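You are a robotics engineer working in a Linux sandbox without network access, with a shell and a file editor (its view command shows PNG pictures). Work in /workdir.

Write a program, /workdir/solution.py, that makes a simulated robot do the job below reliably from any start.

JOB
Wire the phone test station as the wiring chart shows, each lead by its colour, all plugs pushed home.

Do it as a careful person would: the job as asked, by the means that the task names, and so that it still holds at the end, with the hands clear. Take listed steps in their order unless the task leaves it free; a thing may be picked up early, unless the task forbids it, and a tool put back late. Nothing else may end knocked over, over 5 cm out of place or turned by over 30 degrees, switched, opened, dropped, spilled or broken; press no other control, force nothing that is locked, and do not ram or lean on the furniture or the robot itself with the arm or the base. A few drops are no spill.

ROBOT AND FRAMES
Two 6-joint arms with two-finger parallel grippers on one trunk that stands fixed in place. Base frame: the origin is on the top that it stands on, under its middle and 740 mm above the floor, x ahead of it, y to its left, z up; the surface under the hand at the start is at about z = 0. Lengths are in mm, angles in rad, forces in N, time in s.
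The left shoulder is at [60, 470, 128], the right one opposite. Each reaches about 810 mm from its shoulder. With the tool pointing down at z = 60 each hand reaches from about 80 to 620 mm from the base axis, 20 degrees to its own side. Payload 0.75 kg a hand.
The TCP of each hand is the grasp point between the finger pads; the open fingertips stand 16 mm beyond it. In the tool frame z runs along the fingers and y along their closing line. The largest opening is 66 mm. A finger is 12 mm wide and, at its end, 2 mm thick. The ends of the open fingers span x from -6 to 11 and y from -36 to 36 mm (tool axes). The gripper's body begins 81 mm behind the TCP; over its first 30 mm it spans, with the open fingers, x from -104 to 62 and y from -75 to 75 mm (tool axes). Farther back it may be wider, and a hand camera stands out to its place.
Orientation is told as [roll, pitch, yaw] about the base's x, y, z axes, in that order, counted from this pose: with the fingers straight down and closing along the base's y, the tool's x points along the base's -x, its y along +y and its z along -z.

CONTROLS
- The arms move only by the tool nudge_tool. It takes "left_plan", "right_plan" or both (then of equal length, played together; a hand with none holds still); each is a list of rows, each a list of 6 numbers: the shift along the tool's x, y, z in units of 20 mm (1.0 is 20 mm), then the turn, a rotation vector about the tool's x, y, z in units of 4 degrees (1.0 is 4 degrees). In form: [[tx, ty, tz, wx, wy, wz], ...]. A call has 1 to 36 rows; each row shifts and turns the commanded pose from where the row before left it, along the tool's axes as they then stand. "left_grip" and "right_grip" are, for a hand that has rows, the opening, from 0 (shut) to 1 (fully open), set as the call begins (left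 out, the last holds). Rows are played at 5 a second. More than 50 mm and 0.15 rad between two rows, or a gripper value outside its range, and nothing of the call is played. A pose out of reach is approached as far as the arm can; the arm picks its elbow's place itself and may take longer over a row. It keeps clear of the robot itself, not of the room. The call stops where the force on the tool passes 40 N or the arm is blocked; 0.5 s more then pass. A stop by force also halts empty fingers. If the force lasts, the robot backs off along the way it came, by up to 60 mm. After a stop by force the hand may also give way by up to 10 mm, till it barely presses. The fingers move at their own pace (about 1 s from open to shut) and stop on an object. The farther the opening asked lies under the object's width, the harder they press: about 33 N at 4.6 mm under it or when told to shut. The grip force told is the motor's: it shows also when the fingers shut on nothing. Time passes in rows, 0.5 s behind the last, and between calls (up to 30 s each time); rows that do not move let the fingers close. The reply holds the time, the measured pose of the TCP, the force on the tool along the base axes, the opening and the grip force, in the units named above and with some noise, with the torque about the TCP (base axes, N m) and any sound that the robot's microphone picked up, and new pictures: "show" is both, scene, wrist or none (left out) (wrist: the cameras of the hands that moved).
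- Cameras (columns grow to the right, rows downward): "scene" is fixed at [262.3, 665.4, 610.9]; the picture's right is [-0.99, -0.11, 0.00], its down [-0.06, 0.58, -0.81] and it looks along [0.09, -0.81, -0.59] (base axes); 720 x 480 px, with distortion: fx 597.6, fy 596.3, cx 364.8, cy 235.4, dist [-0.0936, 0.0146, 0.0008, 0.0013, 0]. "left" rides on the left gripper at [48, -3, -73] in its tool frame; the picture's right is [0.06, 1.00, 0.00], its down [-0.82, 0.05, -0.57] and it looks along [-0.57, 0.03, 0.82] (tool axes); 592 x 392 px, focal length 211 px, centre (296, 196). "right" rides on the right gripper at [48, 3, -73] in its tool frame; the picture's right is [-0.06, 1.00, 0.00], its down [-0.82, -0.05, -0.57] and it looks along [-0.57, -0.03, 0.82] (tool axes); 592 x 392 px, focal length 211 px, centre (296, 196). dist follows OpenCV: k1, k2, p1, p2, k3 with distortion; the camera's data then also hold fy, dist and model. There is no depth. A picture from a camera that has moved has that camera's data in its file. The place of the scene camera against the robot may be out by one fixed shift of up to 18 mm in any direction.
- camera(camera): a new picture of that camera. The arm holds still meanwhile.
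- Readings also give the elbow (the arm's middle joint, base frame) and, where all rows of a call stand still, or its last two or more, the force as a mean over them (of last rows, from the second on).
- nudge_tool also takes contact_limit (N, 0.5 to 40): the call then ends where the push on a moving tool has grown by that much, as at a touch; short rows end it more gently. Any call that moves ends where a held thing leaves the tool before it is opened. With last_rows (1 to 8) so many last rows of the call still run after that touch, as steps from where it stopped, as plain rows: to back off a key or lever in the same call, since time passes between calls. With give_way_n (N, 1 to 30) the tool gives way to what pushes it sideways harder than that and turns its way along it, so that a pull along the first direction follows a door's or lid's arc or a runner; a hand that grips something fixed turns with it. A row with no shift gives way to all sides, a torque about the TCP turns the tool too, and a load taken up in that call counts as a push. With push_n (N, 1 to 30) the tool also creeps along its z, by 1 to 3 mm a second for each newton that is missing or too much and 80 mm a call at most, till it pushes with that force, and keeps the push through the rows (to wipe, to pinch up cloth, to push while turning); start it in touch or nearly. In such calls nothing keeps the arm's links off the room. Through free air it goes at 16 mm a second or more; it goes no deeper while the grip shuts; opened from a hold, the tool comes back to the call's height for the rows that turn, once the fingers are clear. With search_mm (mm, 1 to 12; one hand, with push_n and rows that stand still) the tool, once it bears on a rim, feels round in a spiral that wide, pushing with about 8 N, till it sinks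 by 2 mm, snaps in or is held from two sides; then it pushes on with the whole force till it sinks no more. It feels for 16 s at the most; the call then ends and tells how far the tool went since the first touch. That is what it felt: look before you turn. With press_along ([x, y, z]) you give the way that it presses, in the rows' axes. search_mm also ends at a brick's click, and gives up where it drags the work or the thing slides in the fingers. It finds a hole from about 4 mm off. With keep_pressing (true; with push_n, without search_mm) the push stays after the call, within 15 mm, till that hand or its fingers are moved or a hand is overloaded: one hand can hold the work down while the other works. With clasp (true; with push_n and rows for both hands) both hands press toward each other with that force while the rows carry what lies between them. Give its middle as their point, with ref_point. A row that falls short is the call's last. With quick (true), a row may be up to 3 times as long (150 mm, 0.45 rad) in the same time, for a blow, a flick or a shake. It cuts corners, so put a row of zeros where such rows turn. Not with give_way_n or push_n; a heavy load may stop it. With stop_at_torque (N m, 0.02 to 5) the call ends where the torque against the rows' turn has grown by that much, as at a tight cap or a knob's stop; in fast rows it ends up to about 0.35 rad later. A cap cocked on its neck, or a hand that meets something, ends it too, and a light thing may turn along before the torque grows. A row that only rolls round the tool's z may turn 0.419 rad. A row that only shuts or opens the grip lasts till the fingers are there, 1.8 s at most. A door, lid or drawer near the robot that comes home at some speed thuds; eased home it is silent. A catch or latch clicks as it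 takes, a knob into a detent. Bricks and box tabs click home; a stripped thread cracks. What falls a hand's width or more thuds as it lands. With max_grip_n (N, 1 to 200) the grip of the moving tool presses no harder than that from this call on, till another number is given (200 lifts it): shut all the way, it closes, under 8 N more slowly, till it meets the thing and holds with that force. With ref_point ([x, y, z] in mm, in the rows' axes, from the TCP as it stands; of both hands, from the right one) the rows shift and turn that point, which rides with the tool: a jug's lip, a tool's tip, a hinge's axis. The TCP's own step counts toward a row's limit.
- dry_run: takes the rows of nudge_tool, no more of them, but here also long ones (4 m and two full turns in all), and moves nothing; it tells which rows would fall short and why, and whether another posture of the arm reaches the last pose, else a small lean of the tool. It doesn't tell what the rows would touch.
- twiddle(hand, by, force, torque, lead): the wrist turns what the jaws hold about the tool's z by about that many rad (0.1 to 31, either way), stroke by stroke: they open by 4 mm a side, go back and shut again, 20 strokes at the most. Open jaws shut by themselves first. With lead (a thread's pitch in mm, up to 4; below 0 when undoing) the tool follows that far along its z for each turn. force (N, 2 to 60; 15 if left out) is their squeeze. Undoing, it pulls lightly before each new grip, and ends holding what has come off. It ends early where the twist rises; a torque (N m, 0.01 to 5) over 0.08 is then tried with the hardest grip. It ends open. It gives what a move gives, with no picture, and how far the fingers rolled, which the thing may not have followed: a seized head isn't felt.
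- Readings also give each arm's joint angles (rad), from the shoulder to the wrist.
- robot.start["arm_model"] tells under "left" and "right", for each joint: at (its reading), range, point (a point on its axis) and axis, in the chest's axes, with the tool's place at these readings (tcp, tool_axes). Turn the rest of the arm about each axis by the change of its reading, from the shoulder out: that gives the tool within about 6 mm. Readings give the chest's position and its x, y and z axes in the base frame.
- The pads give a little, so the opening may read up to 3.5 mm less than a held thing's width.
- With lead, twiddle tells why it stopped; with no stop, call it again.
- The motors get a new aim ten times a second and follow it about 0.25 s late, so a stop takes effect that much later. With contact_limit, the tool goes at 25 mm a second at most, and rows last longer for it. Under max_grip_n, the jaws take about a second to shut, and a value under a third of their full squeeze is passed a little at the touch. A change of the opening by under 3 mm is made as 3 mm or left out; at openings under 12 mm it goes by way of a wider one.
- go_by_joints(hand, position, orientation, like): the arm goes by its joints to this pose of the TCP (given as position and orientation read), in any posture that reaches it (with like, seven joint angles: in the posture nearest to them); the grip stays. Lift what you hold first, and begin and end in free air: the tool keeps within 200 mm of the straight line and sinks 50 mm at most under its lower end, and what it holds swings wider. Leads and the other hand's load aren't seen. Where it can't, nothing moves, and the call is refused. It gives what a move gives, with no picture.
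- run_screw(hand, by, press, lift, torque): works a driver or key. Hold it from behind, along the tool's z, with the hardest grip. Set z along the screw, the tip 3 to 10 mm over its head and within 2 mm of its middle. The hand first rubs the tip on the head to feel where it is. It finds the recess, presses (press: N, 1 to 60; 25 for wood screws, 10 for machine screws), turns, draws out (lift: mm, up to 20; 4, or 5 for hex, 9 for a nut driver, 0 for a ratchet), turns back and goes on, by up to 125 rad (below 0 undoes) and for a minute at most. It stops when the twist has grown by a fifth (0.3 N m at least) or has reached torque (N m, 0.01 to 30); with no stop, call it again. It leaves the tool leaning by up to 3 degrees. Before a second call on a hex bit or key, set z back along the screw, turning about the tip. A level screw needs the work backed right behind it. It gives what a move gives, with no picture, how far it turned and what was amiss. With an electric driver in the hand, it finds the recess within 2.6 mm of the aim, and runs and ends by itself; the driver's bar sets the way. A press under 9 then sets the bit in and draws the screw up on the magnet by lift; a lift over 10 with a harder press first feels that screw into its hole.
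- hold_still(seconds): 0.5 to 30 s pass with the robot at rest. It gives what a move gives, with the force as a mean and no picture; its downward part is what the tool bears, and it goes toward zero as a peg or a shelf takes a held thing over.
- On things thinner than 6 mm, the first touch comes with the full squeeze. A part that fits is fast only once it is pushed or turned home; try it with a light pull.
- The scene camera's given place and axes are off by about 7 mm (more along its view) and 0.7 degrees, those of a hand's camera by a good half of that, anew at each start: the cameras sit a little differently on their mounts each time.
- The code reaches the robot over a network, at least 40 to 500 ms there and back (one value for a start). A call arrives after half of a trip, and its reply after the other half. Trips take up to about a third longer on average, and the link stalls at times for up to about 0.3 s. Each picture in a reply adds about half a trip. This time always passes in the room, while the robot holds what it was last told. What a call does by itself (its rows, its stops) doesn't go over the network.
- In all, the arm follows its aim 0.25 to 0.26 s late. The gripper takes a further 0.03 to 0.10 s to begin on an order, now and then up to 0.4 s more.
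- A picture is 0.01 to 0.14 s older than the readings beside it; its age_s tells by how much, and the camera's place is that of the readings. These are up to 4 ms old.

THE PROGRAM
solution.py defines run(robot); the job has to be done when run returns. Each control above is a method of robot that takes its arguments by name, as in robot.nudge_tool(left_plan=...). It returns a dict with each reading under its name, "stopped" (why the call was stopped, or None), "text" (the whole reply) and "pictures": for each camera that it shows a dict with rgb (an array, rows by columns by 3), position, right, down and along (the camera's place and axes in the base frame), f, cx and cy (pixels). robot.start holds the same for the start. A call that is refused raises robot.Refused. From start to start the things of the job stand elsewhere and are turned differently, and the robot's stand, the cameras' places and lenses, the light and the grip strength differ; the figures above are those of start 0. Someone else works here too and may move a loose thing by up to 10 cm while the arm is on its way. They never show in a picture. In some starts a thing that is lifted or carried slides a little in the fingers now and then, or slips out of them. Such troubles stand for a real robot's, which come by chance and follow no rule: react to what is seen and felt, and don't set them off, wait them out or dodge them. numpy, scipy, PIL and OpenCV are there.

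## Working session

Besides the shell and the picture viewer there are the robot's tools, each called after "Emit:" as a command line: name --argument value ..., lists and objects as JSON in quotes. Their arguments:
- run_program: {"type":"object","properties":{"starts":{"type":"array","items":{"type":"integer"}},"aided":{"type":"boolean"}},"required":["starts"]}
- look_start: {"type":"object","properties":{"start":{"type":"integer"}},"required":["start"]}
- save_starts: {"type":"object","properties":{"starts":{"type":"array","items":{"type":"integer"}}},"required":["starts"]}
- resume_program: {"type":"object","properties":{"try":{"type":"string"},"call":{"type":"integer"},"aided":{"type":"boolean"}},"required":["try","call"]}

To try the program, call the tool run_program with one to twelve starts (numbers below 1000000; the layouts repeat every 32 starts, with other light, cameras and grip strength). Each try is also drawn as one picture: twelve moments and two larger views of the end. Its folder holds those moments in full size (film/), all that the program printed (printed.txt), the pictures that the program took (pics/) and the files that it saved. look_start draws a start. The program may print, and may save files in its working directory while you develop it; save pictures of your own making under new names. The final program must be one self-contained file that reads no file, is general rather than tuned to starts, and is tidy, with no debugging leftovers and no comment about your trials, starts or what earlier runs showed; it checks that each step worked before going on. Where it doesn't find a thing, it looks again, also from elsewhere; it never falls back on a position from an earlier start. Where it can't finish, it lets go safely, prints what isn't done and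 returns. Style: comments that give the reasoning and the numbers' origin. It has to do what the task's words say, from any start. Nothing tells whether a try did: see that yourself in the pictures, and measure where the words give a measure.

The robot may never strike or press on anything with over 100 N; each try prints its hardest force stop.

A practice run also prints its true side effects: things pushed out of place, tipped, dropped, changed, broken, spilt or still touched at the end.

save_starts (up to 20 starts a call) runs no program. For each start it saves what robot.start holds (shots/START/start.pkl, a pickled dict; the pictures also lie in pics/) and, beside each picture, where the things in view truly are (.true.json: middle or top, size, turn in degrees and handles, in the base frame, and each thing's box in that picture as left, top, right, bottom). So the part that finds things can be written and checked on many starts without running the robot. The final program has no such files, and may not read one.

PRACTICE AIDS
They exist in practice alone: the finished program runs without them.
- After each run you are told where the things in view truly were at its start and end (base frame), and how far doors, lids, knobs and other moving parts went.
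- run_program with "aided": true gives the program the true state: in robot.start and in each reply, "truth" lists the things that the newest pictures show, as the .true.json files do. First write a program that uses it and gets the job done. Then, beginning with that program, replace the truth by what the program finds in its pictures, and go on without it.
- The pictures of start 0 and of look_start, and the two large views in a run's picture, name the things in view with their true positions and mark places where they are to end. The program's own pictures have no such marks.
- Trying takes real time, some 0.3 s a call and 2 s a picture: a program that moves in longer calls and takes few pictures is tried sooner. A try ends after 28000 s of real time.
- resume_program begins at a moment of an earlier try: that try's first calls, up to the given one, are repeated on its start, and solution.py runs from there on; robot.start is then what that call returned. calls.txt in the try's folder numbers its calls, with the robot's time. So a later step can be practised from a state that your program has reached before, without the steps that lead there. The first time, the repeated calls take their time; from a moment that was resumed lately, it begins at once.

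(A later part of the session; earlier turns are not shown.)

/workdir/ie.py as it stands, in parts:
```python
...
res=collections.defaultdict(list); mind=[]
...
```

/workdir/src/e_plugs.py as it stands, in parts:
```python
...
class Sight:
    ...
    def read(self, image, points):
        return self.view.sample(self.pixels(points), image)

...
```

```bash
cd /workdir && sed -n 300,570p src/h_job.py
```

```text
        hand, goal = grip.hand, spot.pose @ invert(self.held.pose)
        self.travel(hand, shifted(goal, 15 * Z), 85)
        self.check_grip(grip)
        goals = [shifted(goal, Z)]
        if grip.on_body and hand.opening < spot.kind.height + 1.5:
            # It stands on its side. Tipped by 40 degrees it falls flat, either face up, which is all
            # the same to the sockets. Its cable may resist one of the two ways.
            tipped = [spot.pose @ frame(turn(X * roll), 9 * Z) @ invert(self.held.pose) for roll in self.chance.permutation([-0.7, 0.7])]
            goals = [pose for pose in tipped if self.reaches(hand, 20, pose)] + goals
        self.go(hand, goals[0], pace=7, free=False)
        self.let_go(hand)
        self.seen[spot.colour, spot.kind] = spot

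    def recover(self):
        """Lays down what is held, a little way from the station, and lifts the open hand."""
        hand = self.busy
        try:
            if self.held and hand.opening > 0.8:
                here = self.world.tool(hand)
                plug = self.held.at(here @ self.held.pose)
                lowest = min(plug.foot[2, 3], apply(here, TIP_NEAR)[2])
                here = shifted(here, -X * np.clip(plug.pose[0, 3] + 55 - self.world.state[0], 0, 55))
                self.go(hand, here, shifted(here, Z * (1 - lowest)), pace=12, free=False)
        except Setback:
            pass
        self.held = None
        try:
            if self.world.tool(hand)[2, 3] < 75 or hand.opening < 20:
                self.let_go(hand)
        except Setback:
            hand.play([shifted(hand.aim, 40 * Z)] * 2)

    # ------------------------------------------------------------ plugging in

    def before(self, mouth, distance):
        """The tool's pose with the held plug's nose this far before a mouth."""
        return mouth @ along(-self.held.kind.nose - distance) @ invert(self.held.pose)

    def tip(self, mouth):
        """Where the held plug's nose is, in a mouth's frame."""
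        return apply(invert(mouth) @ self.world.tool(self.busy) @ self.held.pose, (self.held.kind.nose, 0, 0))

    def size_up(self, grip, socket):
        """Sees how the plug sits in the fingers, with the pale bench behind it, and then finds the socket."""
        hand, mouth = grip.hand, self.mouth(socket)[:3, 3]
        poses = [frame(tool_axes(0, lean), (mouth[0] - back, mouth[1], 60))
                 for lean, back in ((0.1, 100), (0.25, 115), (0.1, 80), (0.4, 120), (0.4, 80))]
        pose = next((pose for pose in poses if self.reaches(hand, 0, pose)), self.before(self.mouth(socket), 50))
        self.travel(hand, pose, 60 if abs(self.world.tool(hand)[1, 3] - mouth[1]) < 30 else 90, show="wrist")
        self.check_grip(grip)
        tool = self.world.tool(hand)
        sight = Sight(hand.view(1), self.world.camera(hand), self.world.devices())
        plug = sight.between_pads(self.held.at(tool @ self.held.pose))
        note("   held", self.robot.n, round(plug.merit, 2), gap(np.eye(4), invert(tool @ self.held.pose) @ plug.pose) * [1, 1, 1, 57, 57, 57])
        if plug.merit < 0.5 or self.askew(grip):
            raise Setback("the plug doesn't sit well in the fingers")
        self.held = plug.at(invert(tool) @ plug.pose)
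        if not self.reaches(hand, grip.width, self.before(self.mouth(socket), -socket.kind.nose)):
            raise Setback("the plug sits too askew in the fingers")

        for distance in (40, 18):
            self.go(hand, self.before(self.mouth(socket), distance), pace=12, show="wrist")
            sight = self.look(hand)
            found = socket.find(sight.view, sight.camera, self.mouth(socket))
            note("   socket", self.robot.n, round(socket.score, 2), self.world.fit, None if found is None else gap(self.mouth(socket), found)[:3])
            if found is not None:
                socket.place = invert(self.world.station) @ found

    def line_up(self, grip, mouth):
        """Brings the nose before the mouth. The last stretch is always gone forward, as friction
        makes any small move in which a joint turns back go wrong by a millimetre or two."""
        for _ in range(5):
            self.go(grip.hand, self.before(mouth, 12), self.before(mouth, 3), pace=4)
            note("      nose", self.tip(mouth), grip.hand.force)
            touching = grip.hand.force @ mouth[:3, 0] < -4
            if touching or np.hypot(*self.tip(mouth)[1:]) < 0.8:
                break
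        self.check_grip(grip)
        return touching or np.hypot(*self.tip(mouth)[1:]) < 2

    def push(self, hand, rest, mouth, force):
        """Pushes along the socket's axis; `rest` is the aim at which the tool wouldn't press."""
        hand.play([hand.pressing(rest, mouth[:3, 0] * force * share) for share in (0.85, 0.93, 1, 1)])
        note("      push", force, self.tip(mouth), hand.force, hand.heard, hand.halted and hand.halted[:60])

    def press(self, hand, mouth):
        """Pushes the plug in, ever harder while the mouth holds its nose from the sides. Tells
        whether it is in; if not, the hand draws back."""
        inward, nose, hand.heard = mouth[:3, 0], self.held.kind.nose, ""
        first = self.tip(mouth)
        touch = shifted(hand.aim, inward * max(0, -0.5 - first[0]))
        hand.play([touch] * 2 + [hand.pressing(touch, inward * force) for force in (1, 2, 3, 4, 5, 6, 6)])
        loaded = self.tip(mouth)
        note("      load", self.robot.n, loaded, hand.force, hand.halted)
        if loaded[0] > -0.6:
            # Pushed round in a circle, a nose that has missed the mouth slides away on the front.
            hand.play([hand.pressing(touch, mouth[:3, :3] @ (6, 3.5 * np.cos(angle), 3.5 * np.sin(angle)))
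                       for angle in np.linspace(0, 2 * np.pi, 13)] + [hand.pressing(touch, 6 * inward)] * 2)
            note("      wiggle", self.tip(mouth), hand.force, hand.halted)
        for force in (9, 13, 17, 21, 25, 29):
            tip = self.tip(mouth)
            rest = shifted(touch, inward * max(0, tip[0] - max(first[0], -0.5)))
            if "snap" in hand.heard:
                # The snap comes up to a millimetre before the end of the way.
                self.push(hand, rest, mouth, min(max(force + 2, 19), 29))
                break
            if not -0.6 < tip[0] < nose + 2.5 or np.hypot(*tip[1:]) > 3 or np.hypot(*(tip - loaded)[1:]) > 1.7:
                break
            self.push(hand, rest, mouth, force)
        hand.relax()
        note("   press", self.robot.n, hand.heard, self.tip(mouth), hand.force)
        if "snap" in hand.heard:
            return True
        if loaded[0] < -0.6:
            # The nose met the front early. Pictures leave a doubt mainly along the line of sight, so it is that far ahead on it.
            ray = apply(self.held.pose, nose * X) - hand.mount[:3, 3]
            self.held.pose = shifted(self.held.pose, ray * -loaded[0] / (ray @ self.held.pose[:3, 0]))
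        for _ in range(2):
            self.go(hand, shifted(self.world.tool(hand), -inward * (14 + max(0, self.tip(mouth)[0]))), pace=6, free=False)
            if self.tip(mouth)[0] < -6:
                return False
        hand.relax()        # the socket holds the plug against a pull
        return True

    def insert(self, grip, socket):
        """The mouth takes the nose within a millimetre, so it is tried at spots about that far apart.
        A miss may shift the plug in the fingers, so it is sized up each time."""
        for aside in ((0, 0), (0, 0), (0, 1.1), (0, -1.1), self.chance.uniform(-1.8, 1.8, 2)):
            self.size_up(grip, socket)
            mouth = self.mouth(socket) @ shifted(np.eye(4), (0, *aside))
            note("   peck", aside)
            if self.line_up(grip, mouth) and self.press(grip.hand, mouth):
                self.home[socket] = self.held.colour
                self.let_go(grip.hand)
                if "snap" not in grip.hand.heard:
                    self.inspect(socket, doubtful=True)
                return
        raise Setback("the plug doesn't go in")

    def connect(self, colour, socket, limit=np.inf):
        """Finds the plug, frees it or passes it to the other hand if need be, and pushes it home.
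        Where the socket is to the left of `limit`, the plug is only laid to the right of that."""
        mouth, shun = self.mouth(socket)[:3, 3], []
        near, parking = mouth - 110 * X, mouth[1] > limit
        for _ in range(8):
            if socket in self.home:
                return
            grip = None
            try:
                sight, plug = self.locate(colour, socket, near)
                if plug is None or parking and plug.middle[1] < limit + 12:
                    self.seen.update({(colour, socket.kind): plug} if plug else {})
                    return
                near, trail = plug.middle, sight.trail(plug)
                clutter = sight.clutter(plug, trail)
                grip = None if parking else self.direct_grip(plug, socket)
                note(self.robot.n, colour, socket.name, plug.middle[:2].round(), round(np.degrees(plug.heading)), "merit", round(plug.merit, 2), "crossed", round(self.crossed(sight, clutter, plug.foot, -plug.kind.length - 3, plug.kind.nose, plug.kind.width / 2 + 7)), grip and (grip.hand.side, grip.lean), "PARK %d" % limit if parking else "")
                spot = None
                if not grip or any(np.linalg.norm((plug.foot @ grip.place)[:2, 3] - old) < 14 for old in shun):
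                    grip = self.shifting_grip(sight, clutter, plug, trail, min(mouth[1], limit), shun)
                    spot = self.free_spot(sight, grip, plug, socket, limit)
                    note("   spot", spot.middle[:2].round(), round(np.degrees(spot.heading)))
                pull = self.pull_for(sight, clutter, grip, plug)
                note("   pull", round(pull))
                self.take(grip, plug)
                self.lift(grip, pull)
                if spot is None and not grip.shallow and not self.askew(grip):
                    self.insert(grip, socket)
                else:
                    self.lay_down(grip, spot or self.free_spot(sight, grip, plug, socket, limit))
            except Setback as setback:
                note("SETBACK", self.robot.n, setback)
                if self.held:
                    near = (self.world.tool(self.busy) @ self.held.pose)[:3, 3]
                elif grip:
                    shun.append((plug.foot @ grip.place)[:2, 3])
                self.recover()

    def pass_over(self, upper, lower):
        """Takes both ends of one lead across another one that lies to its right, before either end
        of that is moved. Else the two would link, and the one could draw the other's plugs out."""
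        socket = SOCKETS[WIRING[lower][1]]
        plug = self.locate(lower, socket, self.mouth(SOCKETS[WIRING[upper][1]])[:3, 3] - 110 * X)[1]
        if plug:
            self.seen[lower, NARROW] = plug
        limit = min((plug.middle[1] - 35 for (colour, _), plug in self.seen.items() if colour == lower), default=np.inf)
        note("pass", upper, lower, round(limit))
        # The narrow end lies on the right. Going first, it leaves the lead untwisted.
        for name in WIRING[upper][::-1]:
            self.connect(upper, SOCKETS[name], limit)

    def inspect(self, socket, doubtful=False):
        """Looks whether a plug is home, as work on other leads may have tugged at it. One that
        stands out, or never snapped, is pushed again. Tells whether all was well."""
        plugs, shares = [], []
        for shift in ((0, 0, 0), (-25, 25, 0), (-25, -25, 0)):
            spot = apply(self.mouth(socket), -12 * X)
            sight = self.look_down(spot + shift, self.nearer_first(spot))
            seated = Plug(self.home[socket], socket.kind, self.mouth(socket))
            plug = sight.in_socket(seated)
            plugs.append(plug.at(invert(seated.pose) @ plug.pose, plug.merit))
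            shares.append(sight.share(seated))
            note("inspect", self.robot.n, socket.name, round(plug.merit, 2), round(-plugs[-1].pose[0, 3], 1), round(np.degrees(plug.heading)), sight.share(seated), self.world.fit)
            if plug.merit > 0.65:
                break
        plug = max(plugs, key=lambda plug: plug.merit)
        if plug.merit < 0.4 and any(share is not None and share < 0.6 for share in shares):
            del self.home[socket]
            return False
        # A plug that is home shows its body 0 to 1.3 mm before the mouth.
        if not doubtful and (plug.merit < 0.4 or plug.pose[0, 3] > -1.7 and abs(plug.heading) < 0.09):
            return True
        self.push_again(plug.at(self.mouth(socket) @ plug.pose), socket)
        return False

    def push_again(self, plug, socket):
        """Takes a plug that hangs in its socket, sets it straight and pushes it home."""
        grip = self.direct_grip(plug, socket)
        if grip is None:
            raise Setback("no hand can take the plug in its socket")
        hand = grip.hand
        self.take(grip, plug)
        self.held = None        # whatever happens, it is to be left in the socket
        mouth = self.mouth(socket)
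        straighten = frame(about_z(self.world.state[2] - plug.heading), (0, 0, 0))
        self.go(hand, mouth @ straighten @ invert(mouth) @ self.world.tool(hand), pace=3, free=False)
        rest = hand.aim
        for force in (8, 16, 22, 27):
            self.push(hand, rest, mouth, force)
        hand.relax()
        self.let_go(hand)

    def attempt(self, step, *arguments):
        """Runs a step; after a setback the hand is made safe."""
        try:
            return step(*arguments)
        except (Setback, self.robot.Refused) as setback:
            note("SETBACK", self.robot.n, setback)
            self.recover()
            return False

    def run(self):
        sound = []
        if any(self.attempt(self.survey) for _ in range(2)):
            # The leads lie black, yellow, blue, red from the left, and end up yellow, black, red, blue.
            self.attempt(self.pass_over, "blue", "red")
            self.attempt(self.connect, "red", SOCKETS["meter OUT"])
            self.attempt(self.pass_over, "black", "yellow")
            for _ in range(5):
                for colour, names in WIRING.items():
                    # The end that goes farther out is last, so that it passes over the other.
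                    for socket in sorted((SOCKETS[name] for name in names), key=lambda socket: abs(socket.place[1, 3])):
                        self.attempt(self.connect, colour, socket)
                sound = [socket for socket in SOCKETS.values() if socket in self.home and self.attempt(self.inspect, socket)]
                if len(sound) == len(SOCKETS):
                    break
        self.attempt(self.call, None)
        for colour, names in WIRING.items():
            for name in names:
                if SOCKETS[name] not in sound:
                    print(f"Not done: the {colour} lead isn't seen to be home in {name}.")
        print("home", len(self.home), "calls", self.robot.n)  # DEV
```

```bash
cd /workdir && python3 sm.py 22 | cut -c1-1500; python3 ie.py 22 2>&1 | tail -70; cat ie.py off.py
```

```text
== 5 | 9 B>IN c0 P shift| 24 B>POWER c0 +| 48 R>OUT c0 +| 81 K>pink c0 shift| 96 K>pink c0 +| 119 K>PHONE c0 P shift| 135 Y>READER c0 +| 160 Y>battery c0 +| 182 K>PHONE c0 +| 210 R>green c108 !214 the plug isn't between the fingers| 217 R>green c132 !226 another cable lies on the plug| 230 R>green c136 shift-CABLE w1.9| 243 R>green c0 - +| 275 B>IN c0 - +
== 6 | 12 B>IN c0 P shift| 29 B>POWER c0 +| 50 R>OUT c0 +| 75 K>pink c0 - +| 108 K>PHONE c0 P shift| 128 Y>READER c0 +| 156 Y>battery c0 +| 180 K>PHONE c0 +| 206 R>green c0 shift| 222 R>green c48 - - - - - !284 the plug doesn't go in| 289 R>green c0 +| 316 B>IN c0 - +
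== 7 | 14 B>IN c0 P shift| 29 B>POWER c0 +| 55 R>OUT c0 +| 80 K>pink c0 +| 108 K>PHONE c0 P shift| 125 Y>READER c0 +| 148 Y>battery c0 - +| 185 K>PHONE c0 +| 228 B>IN c0 - +| 278 R>green c104 +
== 8 | 9 B>IN c0 P shift| 24 B>POWER c0 - +| 58 R>OUT c174 !67 another cable lies on the plug| 71 R>OUT c170 w16.7| 85 R>OUT c160 w17.3| 99 R>OUT c173| 113 R>OUT c180 w17.3| 126 R>OUT c0 +| 151 K>pink c3 !161 stopped in row 5 (left hand): the| 165 K>pink c10 +| 191 K>PHONE c1 P shift| 209 Y>READER c0 +| 234 Y>battery c0 +| 258 K>PHONE c1 +| 284 R>green c0 shift| 303 R>green c56 +| 326 B>IN c0 +| I 355 pink 0.48 -2.3 0| I 360 POWER 0.0 10.0 -11| I 361 POWER 0.0 2.1 4| I 362 POWER 0.0 1.9 -4| 364 B>POWER c14 shift-CABLE w2.1| 378 B>POWER c0 - - +
== 10 | 8 B>IN c0 P shift| 23 B>POWER c0 +| 46 R>OUT c0 +| 81 K>pink c0 P shift| 98 K>pink c0 P shift| 122 K>PHONE c49 P shift| 139 Y>READER c0 shift| 155 Y>READER c0 +| 191 Y>battery c0 +| 215 K>pink c49 - +| 250 K>PHONE c71 shift| 270 K>PHONE c0 shift| 308 R>green c1 +| 333 B>IN c0 +
== 12 | 10 B>IN c0 P shift| 27 B>POWER c0 +| 54 R>OUT c0 +| 81 K>pink c0 shift| 97 K>pink c1 +| 126 K>PHONE c0 P shift| 141 K>PHONE c0 P shift| 161 Y>READER c0 shift| 176 Y>READER c0 shift| 189 Y>READER c0 +| 217 Y>battery c0 !221 something is in the fingers' way| 225 Y>battery c0 shift !229 something is in the fingers' way| 232 Y>battery c0 shift-CABLE w2.4| 247 Y>battery c0 !251 the plug isn't between the fingers| 254 Y>battery c0 shift !258 the plug isn't between the fingers| 261 Y>battery c0 shift-CABLE w0.0 !268 the fingers are 0.0 mm apart on| 271 Y>battery c0 !275 the plug isn't between the fingers| 278 Y>battery c0 shift| 325 R>green c12 - +| 360 B>IN c0 +| I 392 pink 0.84 1.4 -7
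== 13 | 9 B>IN c0 P shift| 30 B>POWER c0 P shift| 46 R>OUT c0 +| 71 K>pink c0 +| 96 K>PHONE c0 P shift| 112 Y>READER c0 +| 135 Y>battery c0 - +| 172 K>PHONE c0 +| 195 R>green c0 - - - - !256 the plug doesn't go in| 261 R>green c0 w6.8| 309 B>POWER c74| 323 B>POWER c0 +| 357 R>green c0 w6.8| 370 R>green c0 w6.8| 384 R>green c0 w6.8| 399 R>green c0 w6.8| 412 R>green c0 w6.8| 426 R>green c0 w6.8| 440 R>green c0 w6.8| 453 R>green c0 w6.8| 469 B>IN c0 w12.2 - +| 510 R>green c0 w6.8| 523 R>green c0 w6.8| 537 R>green c0 w6.8| 550 R>green c0 w6.8| 564 R>green c0 w6.8| 578 R>green c0 w6.8| 591 R>green c0 w6.8| 604 R>green c0 w6.8| 626 R>green c0 w6.8| 641 R>green c0 w6.8| 654 R>green c0 w6.8| 668 R>green c0 w6.8| 682 R>green c0 w6.8| 695 R>green c0 w6.8| 709 R>green c0 w6.8| 724 R>green c0 w6.8| 746 R>green c0 w6.8| 760 R>green c0 w6.8| 778 R>green c0 w6.8| 792 R>green c0 w6.8| 807 R>green c0 w6.8| 823 R>green c0 w6.8| 838 R>green c0 w6.8| 851 R>green c0 w6.8
== 14 | 12 B>IN c0 P shift| 27 B>POWER c0 +| 51 R>OUT c0 +| 76 K>pink c0 +| 107 K>PHONE c0 P shift| 125 Y>READER c0 +| 150 Y>battery c0 - +| 188 K>PHONE c0 +| 217 R>green c0 - - +| 273 B>IN c0 - +
charger POWER mean [ 2.6 16.1 -1.1] sd [ 1.5 23.8  0.8] fit 44.0  misses: 22/8r[ 4.5 -0.7 -3. ] 22/8r[ 4.5 -0.8 -1.1] 22/8r[ 4.9 -1.5 -1. ]
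meter OUT mean [ 1.3 24.7 -0.3] sd [ 0.4 25.2  0.2] fit 57.0  misses:
computer READER mean [ 1.2 25.1 -0.6] sd [ 0.6 25.   0.3] fit 56.0  misses:
battery reader LINK mean [ 2.2 35.6 -0.1] sd [ 1.3 23.1  1. ] fit 36.0  misses: 22/13l[ 4.8 50.7 -1.3] 22/14l[ 3.8 50.7 -0.8] 22/7l[ 3.1 51.   0.6]
pink phone mean [ 1.2 20.  -0.8] sd [ 0.9 24.4  1. ] fit 68.0  misses: 22/10r[ 2.   0.2 -1.2] 22/6l[ 3.6  0.4 -3.3]
green phone mean [-0.3 24.4  0.2] sd [ 2.1 24.3  2.1] fit 49.0  misses: 22/12r[ 1.9  0.9 -0.9] 22/13r[ 0.6 46.4 -2.3] 22/13r[-0.1 46.  -1.8] 22/13r[-0.9 46.2 -1.2] 22/13r[-1.  46.1 -1.3] 22/14r[ 1.5 51.1 -2.4] 22/14r[ 2.9 50.7 -1.5] 22/5r[ 1.8 50.2 -1.4] 22/6l[-3.3  0.1  3.3] 22/6l[-3.8  0.1  4. ] 22/6l[-3.3 -0.1  3.6] 22/6l[-3.5  0.2  3.6] 22/6l[-3.1 -0.3  3.7]
meter IN mean [ 1.8 30.7 -0.3] sd [ 0.9 24.3  0.8] fit 49.0  misses: 22/13r[ 2.  50.4  0. ] 22/14r[ 2.3 50.2 -0.9] 22/5r[ 2.6 49.5 -1.4] 22/6r[ 1.8  0.6 -0.8] 22/7r[ 3.4 49.5 -2.1]
computer PHONE mean [ 0.3 33.4  0.1] sd [ 0.1 23.7  0.2] fit 54.0  misses:
[(191, 22, 10, 111), (197, 22, 10, 222), (199, 22, 14, 279), (203, 22, 7, 235), (207, 22, 7, 233), (210, 22, 10, 19), (210, 22, 13, 41), (217, 22, 13, 21), (218, 22, 12, 23), (219, 22, 7, 25)]
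from off import *
import re,sys,collections
np.set_printoptions(suppress=True,precision=1,linewidth=200)
LAY={int(l.split()[0]):(int(l.split()[1]),int(l.split()[2])) for l in open('lay2.txt')}
res=collections.defaultdict(list); mind=[]
for run in map(int,sys.argv[1:]):
  for d in sorted(glob.glob(f'runs/{run:03d}_start*')):
    s=int(d.split('start')[1]); R=Run(run,s); face,g=LAY[s%32]; last=None
    for l in open(d+'/notes.txt'):
        m=re.match(r'\d+ (\w+) (.*?) \[',l)
        if m: col,cur=m.group(1),m.group(2)
        m=re.match(r'   socket (\d+) .*?\((\d+), (\d+)\)',l)
        if m: last=int(m.group(1)),m.group(2),m.group(3)
        if l.startswith('   press') and last:
            n=last[0]; J=R.job(n); H=J.busy; so=SOCKETS[cur]; p=J.held.at(J.world.tool(H)@J.held.pose)
            t=[t for t in R.L[n][2]['truth'] if t['name']==f'{p.kind.name} {col} plug']
            if t:
                est=apply(invert(J.mouth(so)),apply(p.pose,(-12.5 if p.kind is WIDE else -13,0,0)))
                nominal={'battery reader LINK':235,'computer READER':148,'computer PHONE':92,'green phone':0,'pink phone':-100,'meter OUT':-191,'meter IN':-239,'charger POWER':-315}[cur]
                true=np.array(t[0]['centre'])-(face+(2.5 if p.kind is WIDE else 2),g+nominal,40)
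                res[cur].append((run,s,n,H.side[0],true-est,'snap' in l,last[1:]))
            last=None
    for n in R.S:
        for h in R.S[n]['hands']: mind.append((round(np.linalg.norm(apply(h['pose'],(0,0,-200))-h['points'][1])),run,s,n))
for k,v in res.items():
    e=np.array([r[4] for r in v]); print(k,'mean',e.mean(0),'sd',e.std(0),'fit',np.mean([int(r[6][0]) for r in v]).round(),' misses:',*[f'{r[0]}/{r[1]}{r[3]}{r[4]}' for r in v if not r[5]])
print(sorted(mind)[:40:4])
import glob
exec(''.join(open(f).read() for f in sorted(glob.glob('/workdir/src/[a-y]_*.py'))))
from vw import log,pic,up,lab,crop,montage,load
import time
note=print
np.set_printoptions(suppress=True,precision=2,linewidth=220)
class Fake:
    def __init__(s,o): s.start=o
def dec(o):
    o=dict(o);o['pictures']={c:{**p,'rgb':cv2.imdecode(p['rgb'],1)} for c,p in o['pictures'].items()};return o
def base(view,z): return cv2.resize(np.uint8(np.clip(view.rgb,0,1.4)**.7*200*(0.6+0.4*view.free[...,None])),None,fx=z,fy=z,interpolation=cv2.INTER_CUBIC)
def draw(W,hand,view,z=2,im=None):
    im=base(view,z);p=W.match(view,W.camera(hand),W.devices(),2)[0]
    for u in view.project(apply(invert(W.camera(hand))@W.station,p)): dot(im,u,z)
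    return im
def dot(im,u,z,c=(255,0,255),r=1.0): cv2.circle(im,tuple(int(v) for v in np.round(((u+.5)*z-.5)*16)),int(16*r),c,-1,cv2.LINE_AA,4)
class Replay:
    """plays a logged run back to the program, whatever it asks for"""
    Refused=RuntimeError
    def __init__(s,L): s.L=L;s.n=0;s.start=dec(L[0][2])
    def __getattr__(s,name):
        def f(**k):
            s.n+=1
            if s.n>=len(s.L): raise StopIteration
            assert s.L[s.n][0]==name,(s.n,name,s.L[s.n][0])
            o=s.L[s.n][2]
            return dec(o) if o.get('pictures') else o
        return f
def deg(g): return np.r_[g[:3], np.degrees(g[3:])]
import pickle
exec('def _restore'+open('/workdir/dev.py').read().split('def _restore')[1].split('def _getattr')[0])
def states(run,start):
    out={}
    with open(glob.glob(f'/workdir/runs/{run:03d}_start{start}')[0]+'/states.pk','rb') as f:
        while True:
            try: n,s=pickle.load(f); out[n]=s
            except EOFError: return out
class Run:
    def __init__(s,run,start): s.L=log(run,start); s.S=states(run,start)
    def job(s,n):
        R=Fake(None); R.n=n; o=s.L[n][2]; return _restore(R,s.S[n],dec(o) if o.get('pictures') else o)
    def sight(s,n):
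        J=s.job(n); H=[h for h in J.hands if h.side in s.L[n][2]['pictures']][0]
        return J,H,Sight(H.view(),J.world.camera(H),J.world.devices())
def outl(im,S,plug,z,c=(255,0,255)):
    for u in plug.outline(S.view,S.into@plug.pose)[1]: dot(im,u,z,c)
def grey(a,z): return cv2.resize(np.uint8(np.clip(a,0,1)*255)[...,None].repeat(3,2),None,fx=z,fy=z,interpolation=cv2.INTER_NEAREST)
```

```bash
cd /workdir && python3 - <<'E'
s=open('ie.py').read()
s=s.replace("res[cur].append(","true[1]-=50*round((true-est)[1]/50)\n                res[cur].append(")
s=s.replace("print(sorted(mind)[:40:4])","")
s+="""
if len(sys.argv)>1:
    for k,v in res.items():
        print(k); print('   ',*[f'{r[0]}/{r[1]}:{r[2]}{r[3]}{r[4]}{"+" if r[5] else "-"}' for r in v])
"""
open('ie.py','w').write(s)
E
python3 ie.py 21 | head -8; python3 ie.py 22
```

```text
meter IN mean [ 1.9 -0.5 -1. ] sd [0.8 0.2 0.4] fit 51.0  misses:
charger POWER mean [ 2.6 -0.3 -1. ] sd [1.9 0.2 1.1] fit 42.0  misses:
meter OUT mean [ 1.5 -0.4 -0.8] sd [0.7 0.3 0.3] fit 57.0  misses:
pink phone mean [ 1.2 -0.2 -0.6] sd [0.4 0.3 0.4] fit 66.0  misses:
computer READER mean [ 1.2 -0.  -0.4] sd [0.5 0.3 0.3] fit 55.0  misses:
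battery reader LINK mean [ 1.6 -0.3 -0.7] sd [1.  0.4 0.6] fit 40.0  misses:
computer PHONE mean [0.1 0.1 0. ] sd [1.1 0.3 0.7] fit 52.0  misses: 21/3l[-1.8  0.4  1.4]
green phone mean [ 2.7 -0.2 -1.2] sd [2.9 0.7 1.9] fit 44.0  misses: 21/0r[ 8.9 -0.2 -4.7] 21/3r[ 3.4 -0.  -2.7] 21/4r[1.1 0.4 0.2]
charger POWER mean [ 2.6 -0.5 -1.1] sd [1.5 0.5 0.8] fit 44.0  misses: 22/8r[ 4.5 -0.7 -3. ] 22/8r[ 4.5 -0.8 -1.1] 22/8r[ 4.9 -1.5 -1. ]
meter OUT mean [ 1.3 -0.3 -0.3] sd [0.4 0.5 0.2] fit 57.0  misses:
computer READER mean [ 1.2  0.1 -0.6] sd [0.6 0.2 0.3] fit 56.0  misses:
battery reader LINK mean [ 2.2  0.6 -0.1] sd [1.3 0.3 1. ] fit 36.0  misses: 22/13l[ 4.8  0.7 -1.3] 22/14l[ 3.8  0.7 -0.8] 22/7l[3.1 1.  0.6]
pink phone mean [ 1.2 -0.  -0.8] sd [0.9 0.3 1. ] fit 68.0  misses: 22/10r[ 2.   0.2 -1.2] 22/6l[ 3.6  0.4 -3.3]
green phone mean [-0.3 -0.6  0.2] sd [2.1 1.7 2.1] fit 49.0  misses: 22/12r[ 1.9  0.9 -0.9] 22/13r[ 0.6 -3.6 -2.3] 22/13r[-0.1 -4.  -1.8] 22/13r[-0.9 -3.8 -1.2] 22/13r[-1.  -3.9 -1.3] 22/14r[ 1.5  1.1 -2.4] 22/14r[ 2.9  0.7 -1.5] 22/5r[ 1.8  0.2 -1.4] 22/6l[-3.3  0.1  3.3] 22/6l[-3.8  0.1  4. ] 22/6l[-3.3 -0.1  3.6] 22/6l[-3.5  0.2  3.6] 22/6l[-3.1 -0.3  3.7]
meter IN mean [ 1.8 -0.1 -0.3] sd [0.9 0.4 0.8] fit 49.0  misses: 22/13r[2.  0.4 0. ] 22/14r[ 2.3  0.2 -0.9] 22/5r[ 2.6 -0.5 -1.4] 22/6r[ 1.8  0.6 -0.8] 22/7r[ 3.4 -0.5 -2.1]
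computer PHONE mean [0.3 0.1 0.1] sd [0.1 0.4 0.2] fit 54.0  misses:
charger POWER
    22/10:34r[ 1.9 -0.5 -1.2]+ 22/12:41r[ 1.1  0.1 -0. ]+ 22/13:335r[ 1.7 -0.2 -0.9]+ 22/14:38r[ 0.6 -0.7  0. ]+ 22/5:35r[ 1.8  0.5 -1. ]+ 22/6:40r[ 0.6 -0.5  0.2]+ 22/7:43r[ 1.7 -0.7 -1.1]+ 22/8:35r[ 4.5 -0.7 -3. ]- 22/8:42r[ 3.3 -0.1 -1.8]+ 22/8:392r[ 4.5 -0.8 -1.1]- 22/8:400r[ 4.9 -1.5 -1. ]- 22/8:407r[ 4.1 -1.2 -1.7]+
meter OUT
    22/10:57r[ 1.8 -1.3 -0. ]+ 22/12:66r[ 1.7 -0.4 -0.1]+ 22/13:57r[ 1.6 -0.3 -0.5]+ 22/14:62r[ 0.6 -0.  -0.3]+ 22/5:60r[ 1.8  0.7 -0.7]+ 22/6:61r[ 1.  -0.1 -0.1]+ 22/7:66r[ 0.9 -0.7 -0.6]+ 22/8:137r[ 1.1 -0.3 -0.2]+
computer READER
    22/10:168l[ 0.8 -0.2 -0.7]+ 22/12:201l[ 1.1  0.1 -0.7]+ 22/13:123l[ 2.5 -0.2 -0.2]+ 22/14:137l[ 1.  -0.2 -0.4]+ 22/5:146l[ 0.9  0.3 -0.5]+ 22/6:142l[ 1.4  0.4 -1.1]+ 22/7:136l[ 1.4  0.4 -0.5]+ 22/8:221l[ 0.3  0.2 -0.8]+
battery reader LINK
    22/10:203l[ 1.8  0.3 -0.2]+ 22/13:147l[ 4.8  0.7 -1.3]- 22/13:158l[2.1 0.2 0.1]+ 22/14:162l[ 3.8  0.7 -0.8]- 22/14:172l[0.8 0.8 2. ]+ 22/5:172l[ 2.6  0.6 -0.7]+ 22/6:168l[ 0.7  0.3 -1.3]+ 22/7:160l[3.1 1.  0.6]- 22/7:171l[1.9 0.9 0.7]+ 22/8:245l[ 0.9  0.3 -0.4]+
pink phone
    22/10:227r[ 2.   0.2 -1.2]- 22/10:235r[ 1.2 -0.1 -0.5]+ 22/12:108r[ 0.3  0.  -0.1]+ 22/13:82l[ 0.9 -0.  -0.4]+ 22/14:91l[ 1.1  0.3 -0.9]+ 22/5:107r[ 1.1 -0.2  0.1]+ 22/6:87l[ 3.6  0.4 -3.3]- 22/6:96l[ 0.4 -0.1  0.3]+ 22/7:92l[ 0.7 -0.7 -0.6]+ 22/8:176l[ 0.6 -0.2 -1.1]+
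green phone
    22/10:320r[ 2.1  0.3 -0.8]+ 22/12:337r[ 1.9  0.9 -0.9]- 22/12:345r[0.3 0.5 0.9]+ 22/13:206r[ 0.6 -3.6 -2.3]- 22/13:214r[-0.1 -4.  -1.8]- 22/13:228r[-0.9 -3.8 -1.2]- 22/13:248r[-1.  -3.9 -1.3]- 22/14:230r[ 1.5  1.1 -2.4]- 22/14:248r[ 2.9  0.7 -1.5]- 22/14:256r[ 0.7 -0.1 -0.1]+ 22/5:254r[ 1.8  0.2 -1.4]- 22/5:262r[ 0.4  0.6 -0.7]+ 22/6:234l[-3.3  0.1  3.3]- 22/6:246l[-3.8  0.1  4. ]- 22/6:255l[-3.3 -0.1  3.6]- 22/6:269l[-3.5  0.2  3.6]- 22/6:279l[-3.1 -0.3  3.7]- 22/6:300l[-1.1 -0.2  0.8]+ 22/7:290r[ 1.5 -1.  -0.7]+ 22/8:315l[ 1.4 -0.3 -0.2]+
meter IN
    22/10:344r[ 2.8 -0.6 -0.7]+ 22/12:374r[ 2.4 -0.2 -0.6]+ 22/13:481r[2.  0.4 0. ]- 22/13:488r[ 0.8 -0.5  0.6]+ 22/14:286r[ 2.3  0.2 -0.9]- 22/14:295r[ 0.1 -0.4  0.7]+ 22/5:286r[ 2.6 -0.5 -1.4]- 22/5:294r[1.8 0.5 0. ]+ 22/6:329r[ 1.8  0.6 -0.8]- 22/6:337r[0.8 0.4 0.1]+ 22/7:240r[ 3.4 -0.5 -2.1]- 22/7:247r[ 1.3 -0.2  0.5]+ 22/8:338r[ 0.9 -0.6  0.2]+
computer PHONE
    22/13:183l[ 0.2 -0.1  0.4]+ 22/14:199l[ 0.5 -0.2 -0.1]+ 22/5:194l[0.2 1.  0.3]+ 22/6:192l[0.6 0.2 0.2]+ 22/7:196l[ 0.2 -0.2 -0.2]+ 22/8:270l[ 0.3 -0.3 -0.2]+
```

```bash
cd /workdir && for s in 13 14 7 6; do echo "== $s"; grep -nE "^[0-9]+ (blue|red|yellow|black)|load|wiggle|press|held|peck|push " runs/022_start$s/notes.txt | grep -vE "push (13|17|21|25|29|19|23|27)" | cut -d: -f2- | cut -c1-110 | awk '/meter IN|LINK|green/{p=1} /POWER|OUT|READER|PHONE|pink/{p=0} p' | head -48; done
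```

```text
== 13
9 blue meter IN [ 291. -128.] -4 merit 0.79 crossed 0 None PARK -274
135 yellow battery reader LINK [270.  31.] -31 merit 0.89 crossed 0 ('left', 0.5) 
   held 145 1.0 [ 0.3 -0.1 -0.1 -0.1  3.2  0.1]
   peck (0, 0)
      load 153 [-0.9  0.1 -0.3] [-13.3   3.1   2.5] None
   press 154  [-0.9 -0.1 -0.3] [-4.9  0.2  0.3]
   held 156 1.0 [ 0.7 -0.1  0.8  0.  -7.6 -0.1]
   peck (0, 0)
      load 163 [-0.   0.3  0.2] [-7.3  2.1  0. ] None
      wiggle [0.9 0.5 0.4] [-7.8  1.3 -0.1] None
      push 9 [1.3 0.5 0.5] [-10.    1.9   0.2]  None
   press 169 snap [4.9 0.5 0.3] [ 1.7 -1.2 -2.3]
195 red green phone [ 242. -243.] -78 merit 0.89 crossed 0 ('right', 0.5) 
   held 204 1.0 [-0.3  0.3 -0.2 -0.   1.7 -0.5]
   peck (0, 0)
      load 208 [ 0.2 -0.3  0.9] [-8.4 -1.6  0.8] None
      wiggle [0.4 2.3 2.7] [-7.5 -0.3 -1.5] None
   press 210  [0.3 3.4 3.2] [-0.1  2.4 -0.7]
   held 212 1.0 [-0.2  0.1 -0.   0.  -0.5 -0.1]
   peck (0, 0)
      load 217 [ 1.2 -0.1 -0.8] [-7.8 -2.   0.5] None
      wiggle [ 1.1  1.  -1.9] [-7.6 -1.8 -1.4] None
      push 9 [ 1.1  0.9 -1.9] [-11.9  -2.5  -0.7]  None
   press 224  [ 0.9  1.9 -2. ] [-0.6 -1.1  0.2]
   held 226 1.0 [ 0.   0.   0.   0.  -0.2 -0. ]
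   peck (0, 1.1)
      load 234 [ 1.3 -1.4 -0.9] [-8.6 -4.4  0.9] None
      wiggle [ 1.4 -0.7 -2.6] [-6.5 -1.6  0.6] None
   press 236  [ 1.4 -1.6 -2.1] [-2.  -1.2  0.2]
   held 238 1.0 [ 0.  -0.  -0.  -0.   0.2  0. ]
   peck (0, -1.1)
   held 246 1.0 [ 0.1 -0.  -0.1 -0.   1.5  0. ]
   peck [ 1.6 -0.5]
      load 253 [ 1.6 -0.7 -0.3] [-8.  -5.2  0.3] None
      wiggle [ 1.7  0.4 -1.7] [-7.8 -3.6 -0.8] None
   press 255  [ 1.2  0.7 -1.8] [-0.4 -1.5 -0.3]
261 red green phone [274.  50.] 8 merit 0.85 crossed 0 ('left', 0.5) 
357 red green phone [245. -14.] 15 merit 0.74 crossed 0 ('left', 0.5) 
370 red green phone [200.  20.] 37 merit 0.88 crossed 0 ('left', 0.5) 
384 red green phone [204.  47.] 40 merit 0.76 crossed 0 ('left', 0.5) 
399 red green phone [247.  40.] 16 merit 0.62 crossed 0 ('left', 0.5) 
412 red green phone [211.  59.] 37 merit 0.85 crossed 0 ('left', 0.5) 
426 red green phone [219.  57.] 9 merit 0.73 crossed 0 ('left', 0.5) 
440 red green phone [238.  71.] 9 merit 0.55 crossed 0 ('left', 0.5) 
453 red green phone [246.  33.] 4 merit 0.55 crossed 0 ('left', 0.5) 
469 blue meter IN [ 241. -267.] -64 merit 0.77 crossed 0 ('right', 0.5) 
   held 479 1.0 [ 0.2  0.3  0.4  0.1 -4.6 -0.6]
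   peck (0, 0)
== 14
12 blue meter IN [272. -89.] -30 merit 0.84 crossed 0 None PARK -229
150 yellow battery reader LINK [218.  81.] -36 merit 0.82 crossed 0 ('left', 0.5) 
   held 160 1.0 [ 0.4  0.1  0.1 -0.   0.8 -0.2]
   peck (0, 0)
      load 167 [-1.2 -0.6 -1. ] [-10.    1.5   1. ] None
   press 168  [-1.1 -0.8 -1. ] [-1.4  0.5  0.4]
   held 170 1.0 [ 0.6  0.   0.7 -0.  -6.7  0.1]
   peck (0, 0)
      load 178 [ 0.7 -0.3 -0.8] [-5.8 -0.8 -4. ] None
      wiggle [ 1.  -0.2 -0.8] [-4.4 -0.7 -4.8] None
      push 9 [ 1.5 -0.3 -1.1] [-10.7   0.5  -2.1]  None
   press 185 snap [ 6.4 -0.7 -1.1] [-0.8 -0.2  1.1]
217 red green phone [ 266. -222.] -16 merit 0.93 crossed 0 ('right', 0.5) 
   held 228 1.0 [ 1.1  0.   0.2 -0.   3.  -0.1]
   peck (0, 0)
      load 236 [0.2 0.2 0.8] [-7.3 -1.3  1.6] None
      wiggle [ 1.  -0.3  0.8] [-8.5 -2.4  2.8] None
      push 9 [ 1.  -0.4  0.9] [-13.1  -4.9   3.2]  None
   press 244  [ 3.2 -0.6  0.8] [ 2.3  2.1 -3.6]
   held 246 1.0 [-1.4 -0.1 -0.5  0.  -1.6  0.1]
   peck (0, 0)
      load 251 [-1.8  0.8  0.6] [-9.4 -3.4 -0.4] None
   press 252  [-1.9  0.9  0.6] [-0.1 -2.9 -0.3]
   held 254 1.0 [ 0.1  0.   0.2  0.  -1.9 -0.1]
   peck (0, 1.1)
      load 262 [ 0.3 -0.8 -1.3] [-8.  -4.4 -0.8] None
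      wiggle [ 0.8 -0.4 -1.4] [-7.8 -2.9  0.2] None
      push 9 [ 0.8 -0.4 -1.3] [-11.5   0.    0.3]  None
   press 270 snap [ 6.2 -0.  -1.3] [-0.1 -0.8 -0.6]
273 blue meter IN [ 276. -341.] -8 merit 0.85 crossed 0 ('right', 0.5) 
   held 284 0.8 [ 1.6  0.   0.7 -0.  -2.1  0.4]
   peck (0, 0)
      load 290 [-1.4  0.8  0.1] [-11.8  -3.5   3. ] None
   press 291  [-1.4  0.8  0.2] [-0.7 -0.6  1.7]
   held 293 1.0 [ 1.3  0.1  0.7  0.  -3.4 -0.2]
   peck (0, 0)
      load 300 [1.3 0.3 0.3] [-7.3 -1.6  0.1] None
      wiggle [1.6 0.5 0.2] [-6.2 -1.  -0.6] None
      push 9 [1.8 0.5 0.2] [-10.4  -2.4   2.4]  None
   press 307 snap [ 6.9  0.  -0.2] [1.7 1.  0.8]
== 7
14 blue meter IN [ 277. -105.] 0 merit 0.78 crossed 0 None PARK -232
148 yellow battery reader LINK [263.  76.] -21 merit 0.76 crossed 0 ('left', 0.5) 
   held 158 1.0 [ 0.1 -0.2 -0.1 -0.   1.6  0.5]
   peck (0, 0)
      load 166 [-1.4 -1.2 -0.2] [-12.3   1.9   2.1] None
   press 167  [-1.3 -1.1 -0.3] [-2.  -1.   1.5]
   held 169 1.0 [-0.   0.   0.1 -0.  -1.7 -0. ]
   peck (0, 0)
      load 175 [-0.1 -0.3 -0.7] [-8.9  0.6 -1.1] None
      wiggle [ 0.3 -0.1 -0.7] [-9.7  2.   1.7] None
      push 9 [ 0.7 -0.4 -0.7] [-9.8 -1.2 -4.2]  None
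   press 182 snap [5.6 0.1 0. ] [ 3.  -1.5 -4.4]
228 blue meter IN [ 271. -344.] -13 merit 0.8 crossed 0 ('right', 0.5) 
   held 238 0.85 [ 0.7 -0.1  0.1 -0.   2.4  0.1]
   peck (0, 0)
      load 242 [-2.2  1.4 -0.2] [-13.9  -5.7   5.8] None
   press 243  [-2.1  1.4 -0.2] [-0.4  0.7 -0.9]
   held 245 1.0 [ 0.4 -0.1  0.7 -0.  -7.   0.1]
   peck (0, 0)
      load 251 [ 0.4  0.4 -0.9] [-7.7 -0.5 -3.2] None
      wiggle [ 0.8  0.5 -0.9] [-6.5  0.  -2.8] None
      push 9 [ 0.9  0.5 -0.9] [-10.4  -2.   -0.3]  None
   press 258 snap [ 8.  -0.3  0.1] [ 1.6  3.4 -2.2]
278 red green phone [ 215. -248.] -47 merit 0.89 crossed 104 ('right', 0.5) 
   held 288 1.0 [ 0.4 -0.1  0.1 -0.   0.3  0.1]
   peck (0, 0)
      load 293 [-0.4  0.3  0. ] [-7.5 -2.  -0.1] None
      wiggle [0.1 0.4 0. ] [-8.2 -0.8  2.3] None
      push 9 [ 0.1  0.4 -0.1] [-11.3  -1.8   1.5]  None
   press 301 snap [5.  0.4 0.2] [ 1.6 -2.  -3.1]
== 6
12 blue meter IN [354. -47.] -17 merit 0.79 crossed 0 None PARK -217
156 yellow battery reader LINK [270. 113.] -38 merit 0.83 crossed 0 ('left', 0.5) 
   held 166 1.0 [ 0.6  0.1  0.1 -0.   1.  -0.2]
   peck (0, 0)
      load 171 [ 0.3 -0.7  0.1] [-7.9  0.2  0.3] None
      wiggle [2.3 0.1 0. ] [-5.8  0.2 -1.5] None
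      push 9 [2.7 0.3 0.1] [-11.2   0.8  -1.8]  None
   press 177 snap [6.5 0.6 0.4] [-1.9 -0.4  2.2]
206 red green phone [ 304. -184.] -15 merit 0.86 crossed 0 None 
222 red green phone [261. -27.] 11 merit 0.79 crossed 48 ('left', 0.5) 
   held 232 0.82 [ 2.1  0.   1.3  0.  -7.8 -0.1]
   peck (0, 0)
      load 240 [ 3.7  3.3 -0.5] [-7.3  1.9  1.6] None
      wiggle [ 3.8  4.  -1.2] [-7.2  3.2  1.5] None
   press 242  [ 3.8  3.  -1.3] [-0.5 -0.5  0.8]
   held 244 0.76 [ 0.  -0.1  0.   0.  -0.5  0.1]
   peck (0, 0)
      load 249 [4.1 2.4 0.8] [-6.   0.4  1.5] None
      wiggle [ 3.9  4.1 -1.3] [-6.8  2.1 -1.8] None
   press 251  [ 3.6  3.8 -1.3] [0.1 0.4 1.3]
   held 253 0.76 [-0.  -0.  -0.   0.   0.2  0. ]
   peck (0, 1.1)
      load 257 [4.2 2.6 0.1] [-6.6  1.8 -0.7] None
      wiggle [ 4.2  2.2 -0.8] [-6.2  1.6  0.5] None
      push 9 [ 4.1  2.2 -0.8] [-14.5   4.    2.5]  None
   press 265  [ 4.2  1.4 -0.9] [-0.9  0.7  0.1]
   held 267 0.87 [-0.2  0.  -0.2  0.   1.5 -0. ]
   peck (0, -1.1)
      load 273 [3.9 3.5 0.2] [-6.8  3.1  1.6] None
      wiggle [4.3 1.4 0.2] [-4.6 -0.3 -1. ] None
   press 275  [3.2 1.5 0.1] [-0.3  1.3 -1. ]
   held 277 0.86 [ 0.   0.   0.  -0.  -0.2  0. ]
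   peck [ 0.3 -0.6]
      load 281 [3.9 2.1 0.6] [-6.4  1.8  0. ] None
      wiggle [ 5.1  0.4 -0.2] [-5.5 -0.1 -3.2] None
   press 283  [ 5.1  0.4 -0.1] [-0.6 -0.1 -4.3]
289 red green phone [307.  54.] 49 merit 0.93 crossed 0 ('left', 0.5) 
   held 298 1.0 [ 1.7 -0.  -0.7 -0.  16.7  0. ]
   peck (0, 0)
      load 305 [ 2.7  1.6 -0.8] [-6.7  1.5  0.9] None
      wiggle [ 3.1  1.4 -0.8] [-5.9  2.3  0.5] None
      push 9 [ 3.9  0.9 -0.8] [-11.8   3.8   0.7]  None
   press 312 snap [ 8.9  0.9 -0.6] [ 4.2 -2.5 -3. ]
316 blue meter IN [ 319. -293.] -12 merit 0.84 crossed 0 ('right', 0.5) 
   held 327 1.0 [ 1.  -0.   0.2 -0.   1.3  0.1]
   peck (0, 0)
      load 332 [-1.2  1.3  0.3] [-13.   -5.3   4. ] None
   press 333  [-1.2  1.3  0.5] [-0.7 -1.5 -1.2]
```

```bash
cd /workdir && awk '/^195 red/{p=1} /^309 blue/{p=0} p' runs/022_start13/notes.txt | grep -v "saw\|nose\|push" | cut -c1-130; cat show.py pl.py hv.py
```

```text
195 red green phone [ 242. -243.] -78 merit 0.89 crossed 0 ('right', 0.5) 
   pull 6
   hover 196 0.94 [ 0.8  0.5 -0.   0.6  0.7 -0.5] (25, 29)
   close 199 1.0 [ 0.4  0.1 -0.6 -0.  -0.4  0. ]
   down [-0.6 -0.3 -0.1] [0.3 1.3 4.2]
   shut 202 11.6 [-2.1 -0.8 -0.2] [-1.5  1.   5.2]
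   free 203 169 0.0
   held 204 1.0 [-0.3  0.3 -0.2 -0.   1.7 -0.5]
   socket 205 0.93 (63, 68) [ 0.  -2.8  0.5]
   socket 206 0.91 (54, 77) None
   peck (0, 0)
      load 208 [ 0.2 -0.3  0.9] [-8.4 -1.6  0.8] None
      wiggle [0.4 2.3 2.7] [-7.5 -0.3 -1.5] None
   press 210  [0.3 3.4 3.2] [-0.1  2.4 -0.7]
   held 212 1.0 [-0.2  0.1 -0.   0.  -0.5 -0.1]
   socket 213 0.76 (62, 72) None
   socket 214 0.44 (61, 75) None
   peck (0, 0)
      load 217 [ 1.2 -0.1 -0.8] [-7.8 -2.   0.5] None
      wiggle [ 1.1  1.  -1.9] [-7.6 -1.8 -1.4] None
   press 224  [ 0.9  1.9 -2. ] [-0.6 -1.1  0.2]
   held 226 1.0 [ 0.   0.   0.   0.  -0.2 -0. ]
   socket 227 0.74 (62, 71) None
   socket 228 0.44 (58, 75) None
   peck (0, 1.1)
      load 234 [ 1.3 -1.4 -0.9] [-8.6 -4.4  0.9] None
      wiggle [ 1.4 -0.7 -2.6] [-6.5 -1.6  0.6] None
   press 236  [ 1.4 -1.6 -2.1] [-2.  -1.2  0.2]
   held 238 1.0 [ 0.  -0.  -0.  -0.   0.2  0. ]
   socket 239 0.7 (58, 71) None
   socket 240 0.5 (58, 75) None
   peck (0, -1.1)
   held 246 1.0 [ 0.1 -0.  -0.1 -0.   1.5  0. ]
   socket 247 0.7 (60, 73) None
   socket 248 0.63 (52, 74) None
   peck [ 1.6 -0.5]
      load 253 [ 1.6 -0.7 -0.3] [-8.  -5.2  0.3] None
      wiggle [ 1.7  0.4 -1.7] [-7.8 -3.6 -0.8] None
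   press 255  [ 1.2  0.7 -1.8] [-0.4 -1.5 -0.3]
SETBACK 256 the plug doesn't go in
   look 261 left [320.  48.] (122, 180)
261 red green phone [274.  50.] 8 merit 0.85 crossed 0 ('left', 0.5) 
   pull 6
   hover 262 0.64 [ 8.   1.1 -0.  -3.9 -0.7  1.6] (166, 196)
   close 265 0.6 [ 4.5  0.9 -0.8  1.  -0.7  0.6]
   down [ 1.6 -0.4  1.6] [-1.6  0.9  4.3]
   shut 268 6.8 [1.1 1.5 1.7] [-2.   3.4  8.5]
   free 269 80 0.0
   look 274 left [258.  90.] (105, 125)
   look 275 left [274.  50.] (133, 167)
   look 276 left [250.  -7.] (104, 120)
   look 277 left [250.  96.] (73, 93)
   look 278 left [250. 143.] (66, 96)
   look 279 left [249.  89.] (97, 116)
   look 281 right [ 250. -157.] (121, 136)
   look 282 right [130.  -7.] (74, 77)
   look 284 left [130. 143.] (50, 57)
   look 285 left [254.  90.] (98, 118)
   look 286 left [250. 293.] (103, 108)
   look 287 left [248.  84.] (89, 105)
   look 289 right [ 130. -157.] (56, 67)
   look 291 left [130. 293.] (38, 40)
   look 293 right [ 250. -307.] (66, 67)
   look 294 right [ 130. -307.] (43, 44)
   look 295 right [ 227. -303.] (57, 58)
   look 296 right [ 230. -189.] (120, 143)
   look 297 right [ 283. -166.] (120, 143)
   look 298 right [ 163. -166.] (73, 82)
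   look 299 right [ 283. -316.] (45, 45)
   look 300 right [ 163. -316.] (42, 42)
   look 301 right [283. -16.] (118, 148)
   look 302 right [163. -16.] (86, 93)
   look 304 left [283. 134.] (86, 118)
   look 305 left [163. 134.] (49, 64)
   look 306 left [283. 284.] (123, 131)
   look 307 left [163. 284.] (56, 68)
   look 309 right [ 206. -219.] (119, 141)
import sys
from off import *
def sheet(run,start,idx,box=None,z=1.0,cols=4,path='view/a.png',gamma=0.7):
    L=log(run,start); ims=[]
    for i in idx:
        if i>=len(L) or not L[i][2].get('pictures'): continue
        im=up(pic(L,i)['rgb'])
        if box: im=im[box[1]:box[3],box[0]:box[2]]
        im=np.uint8((im/255.)**gamma*255)
        ims.append(lab(cv2.resize(im,None,fx=z,fy=z,interpolation=cv2.INTER_CUBIC if z>1 else cv2.INTER_AREA),i))
    montage(ims,cols,path)
if __name__=='__main__':
    a=sys.argv; idx=[]
    for w in a[3].split(','):
        idx+=list(range(int(w.split('-')[0]),int(w.split('-')[1])+1)) if '-' in w else [int(w)]
    if len(a)>4 and a[4]=='c': sheet(int(a[1]),int(a[2]),idx,(216,130,376,290),2.0,4)
    elif len(a)>4 and a[4]=='f': sheet(int(a[1]),int(a[2]),idx,None,1.0,2)
    else: sheet(int(a[1]),int(a[2]),idx,None,0.7,3)
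import sys
from off import *
# pl.py RUN START x y idxlist [half]: top-down crops about a bench point from the listed pictures
def top(S,x,y,half=60,g=0.4,z=4):
    st=np.arange(-half,half,g); pts=np.stack(np.meshgrid(x-st,y-st,[z],indexing='ij'),-1)[:,:,0]
    return np.uint8(np.clip(S.read(S.view.rgb,pts),0,1.4)**.7*200)
if __name__=='__main__':
    a=sys.argv; R=Run(int(a[1]),int(a[2])); x,y=float(a[3]),float(a[4]); idx=[]
    for w in a[5].split(','): idx+=list(range(int(w.split('-')[0]),int(w.split('-')[1])+1)) if '-' in w else [int(w)]
    half=float(a[6]) if len(a)>6 else 60; ims=[]
    for n in idx:
        if n in R.S and R.L[n][2].get('pictures'):
            J,H,S=R.sight(n); u=S.pixels(np.array([[x,y,4.]])); d=apply(S.into,(x,y,4))[2]
            if d<20 or not S.view.sees(u)[0]: continue
            r=int(half*S.view.f/d); im=np.pad(base(S.view,1),((400,400),(400,400),(0,0))); u=np.int32(u[0])+400; r=min(r,390)
            ims.append(lab(up(cv2.resize(im[u[1]-r:u[1]+r,u[0]-r:u[0]+r],(300,300),interpolation=cv2.INTER_CUBIC)),n))
    montage(ims,4,'view/a.png')
import sys
from off import *
# hv.py RUN START n.. : in-hand fits
R=Run(int(sys.argv[1]),int(sys.argv[2])); ims=[]
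for n in map(int,sys.argv[3:]):
    J0=R.job(n-1); J,H,S=R.sight(n); tool=J.world.tool(H); S=Sight(H.view(1),J.world.camera(H),J.world.devices())
    prior=J0.held.at(tool@J0.held.pose); p=S.between_pads(prior); z=5
    print(n,round(p.merit,2),deg(gap(np.eye(4),invert(prior.pose)@p.pose)))
    for q in (None,p):
        im=base(S.view,z)
        if q: outl(im,S,prior,z,(0,255,0)); outl(im,S,q,z)
        u=np.int32(S.pixels(prior.middle)*z); ims.append(lab(up(im[u[1]-200:u[1]+200,u[0]-160:u[0]+160]),n))
montage(ims,4,'view/a.png')
```

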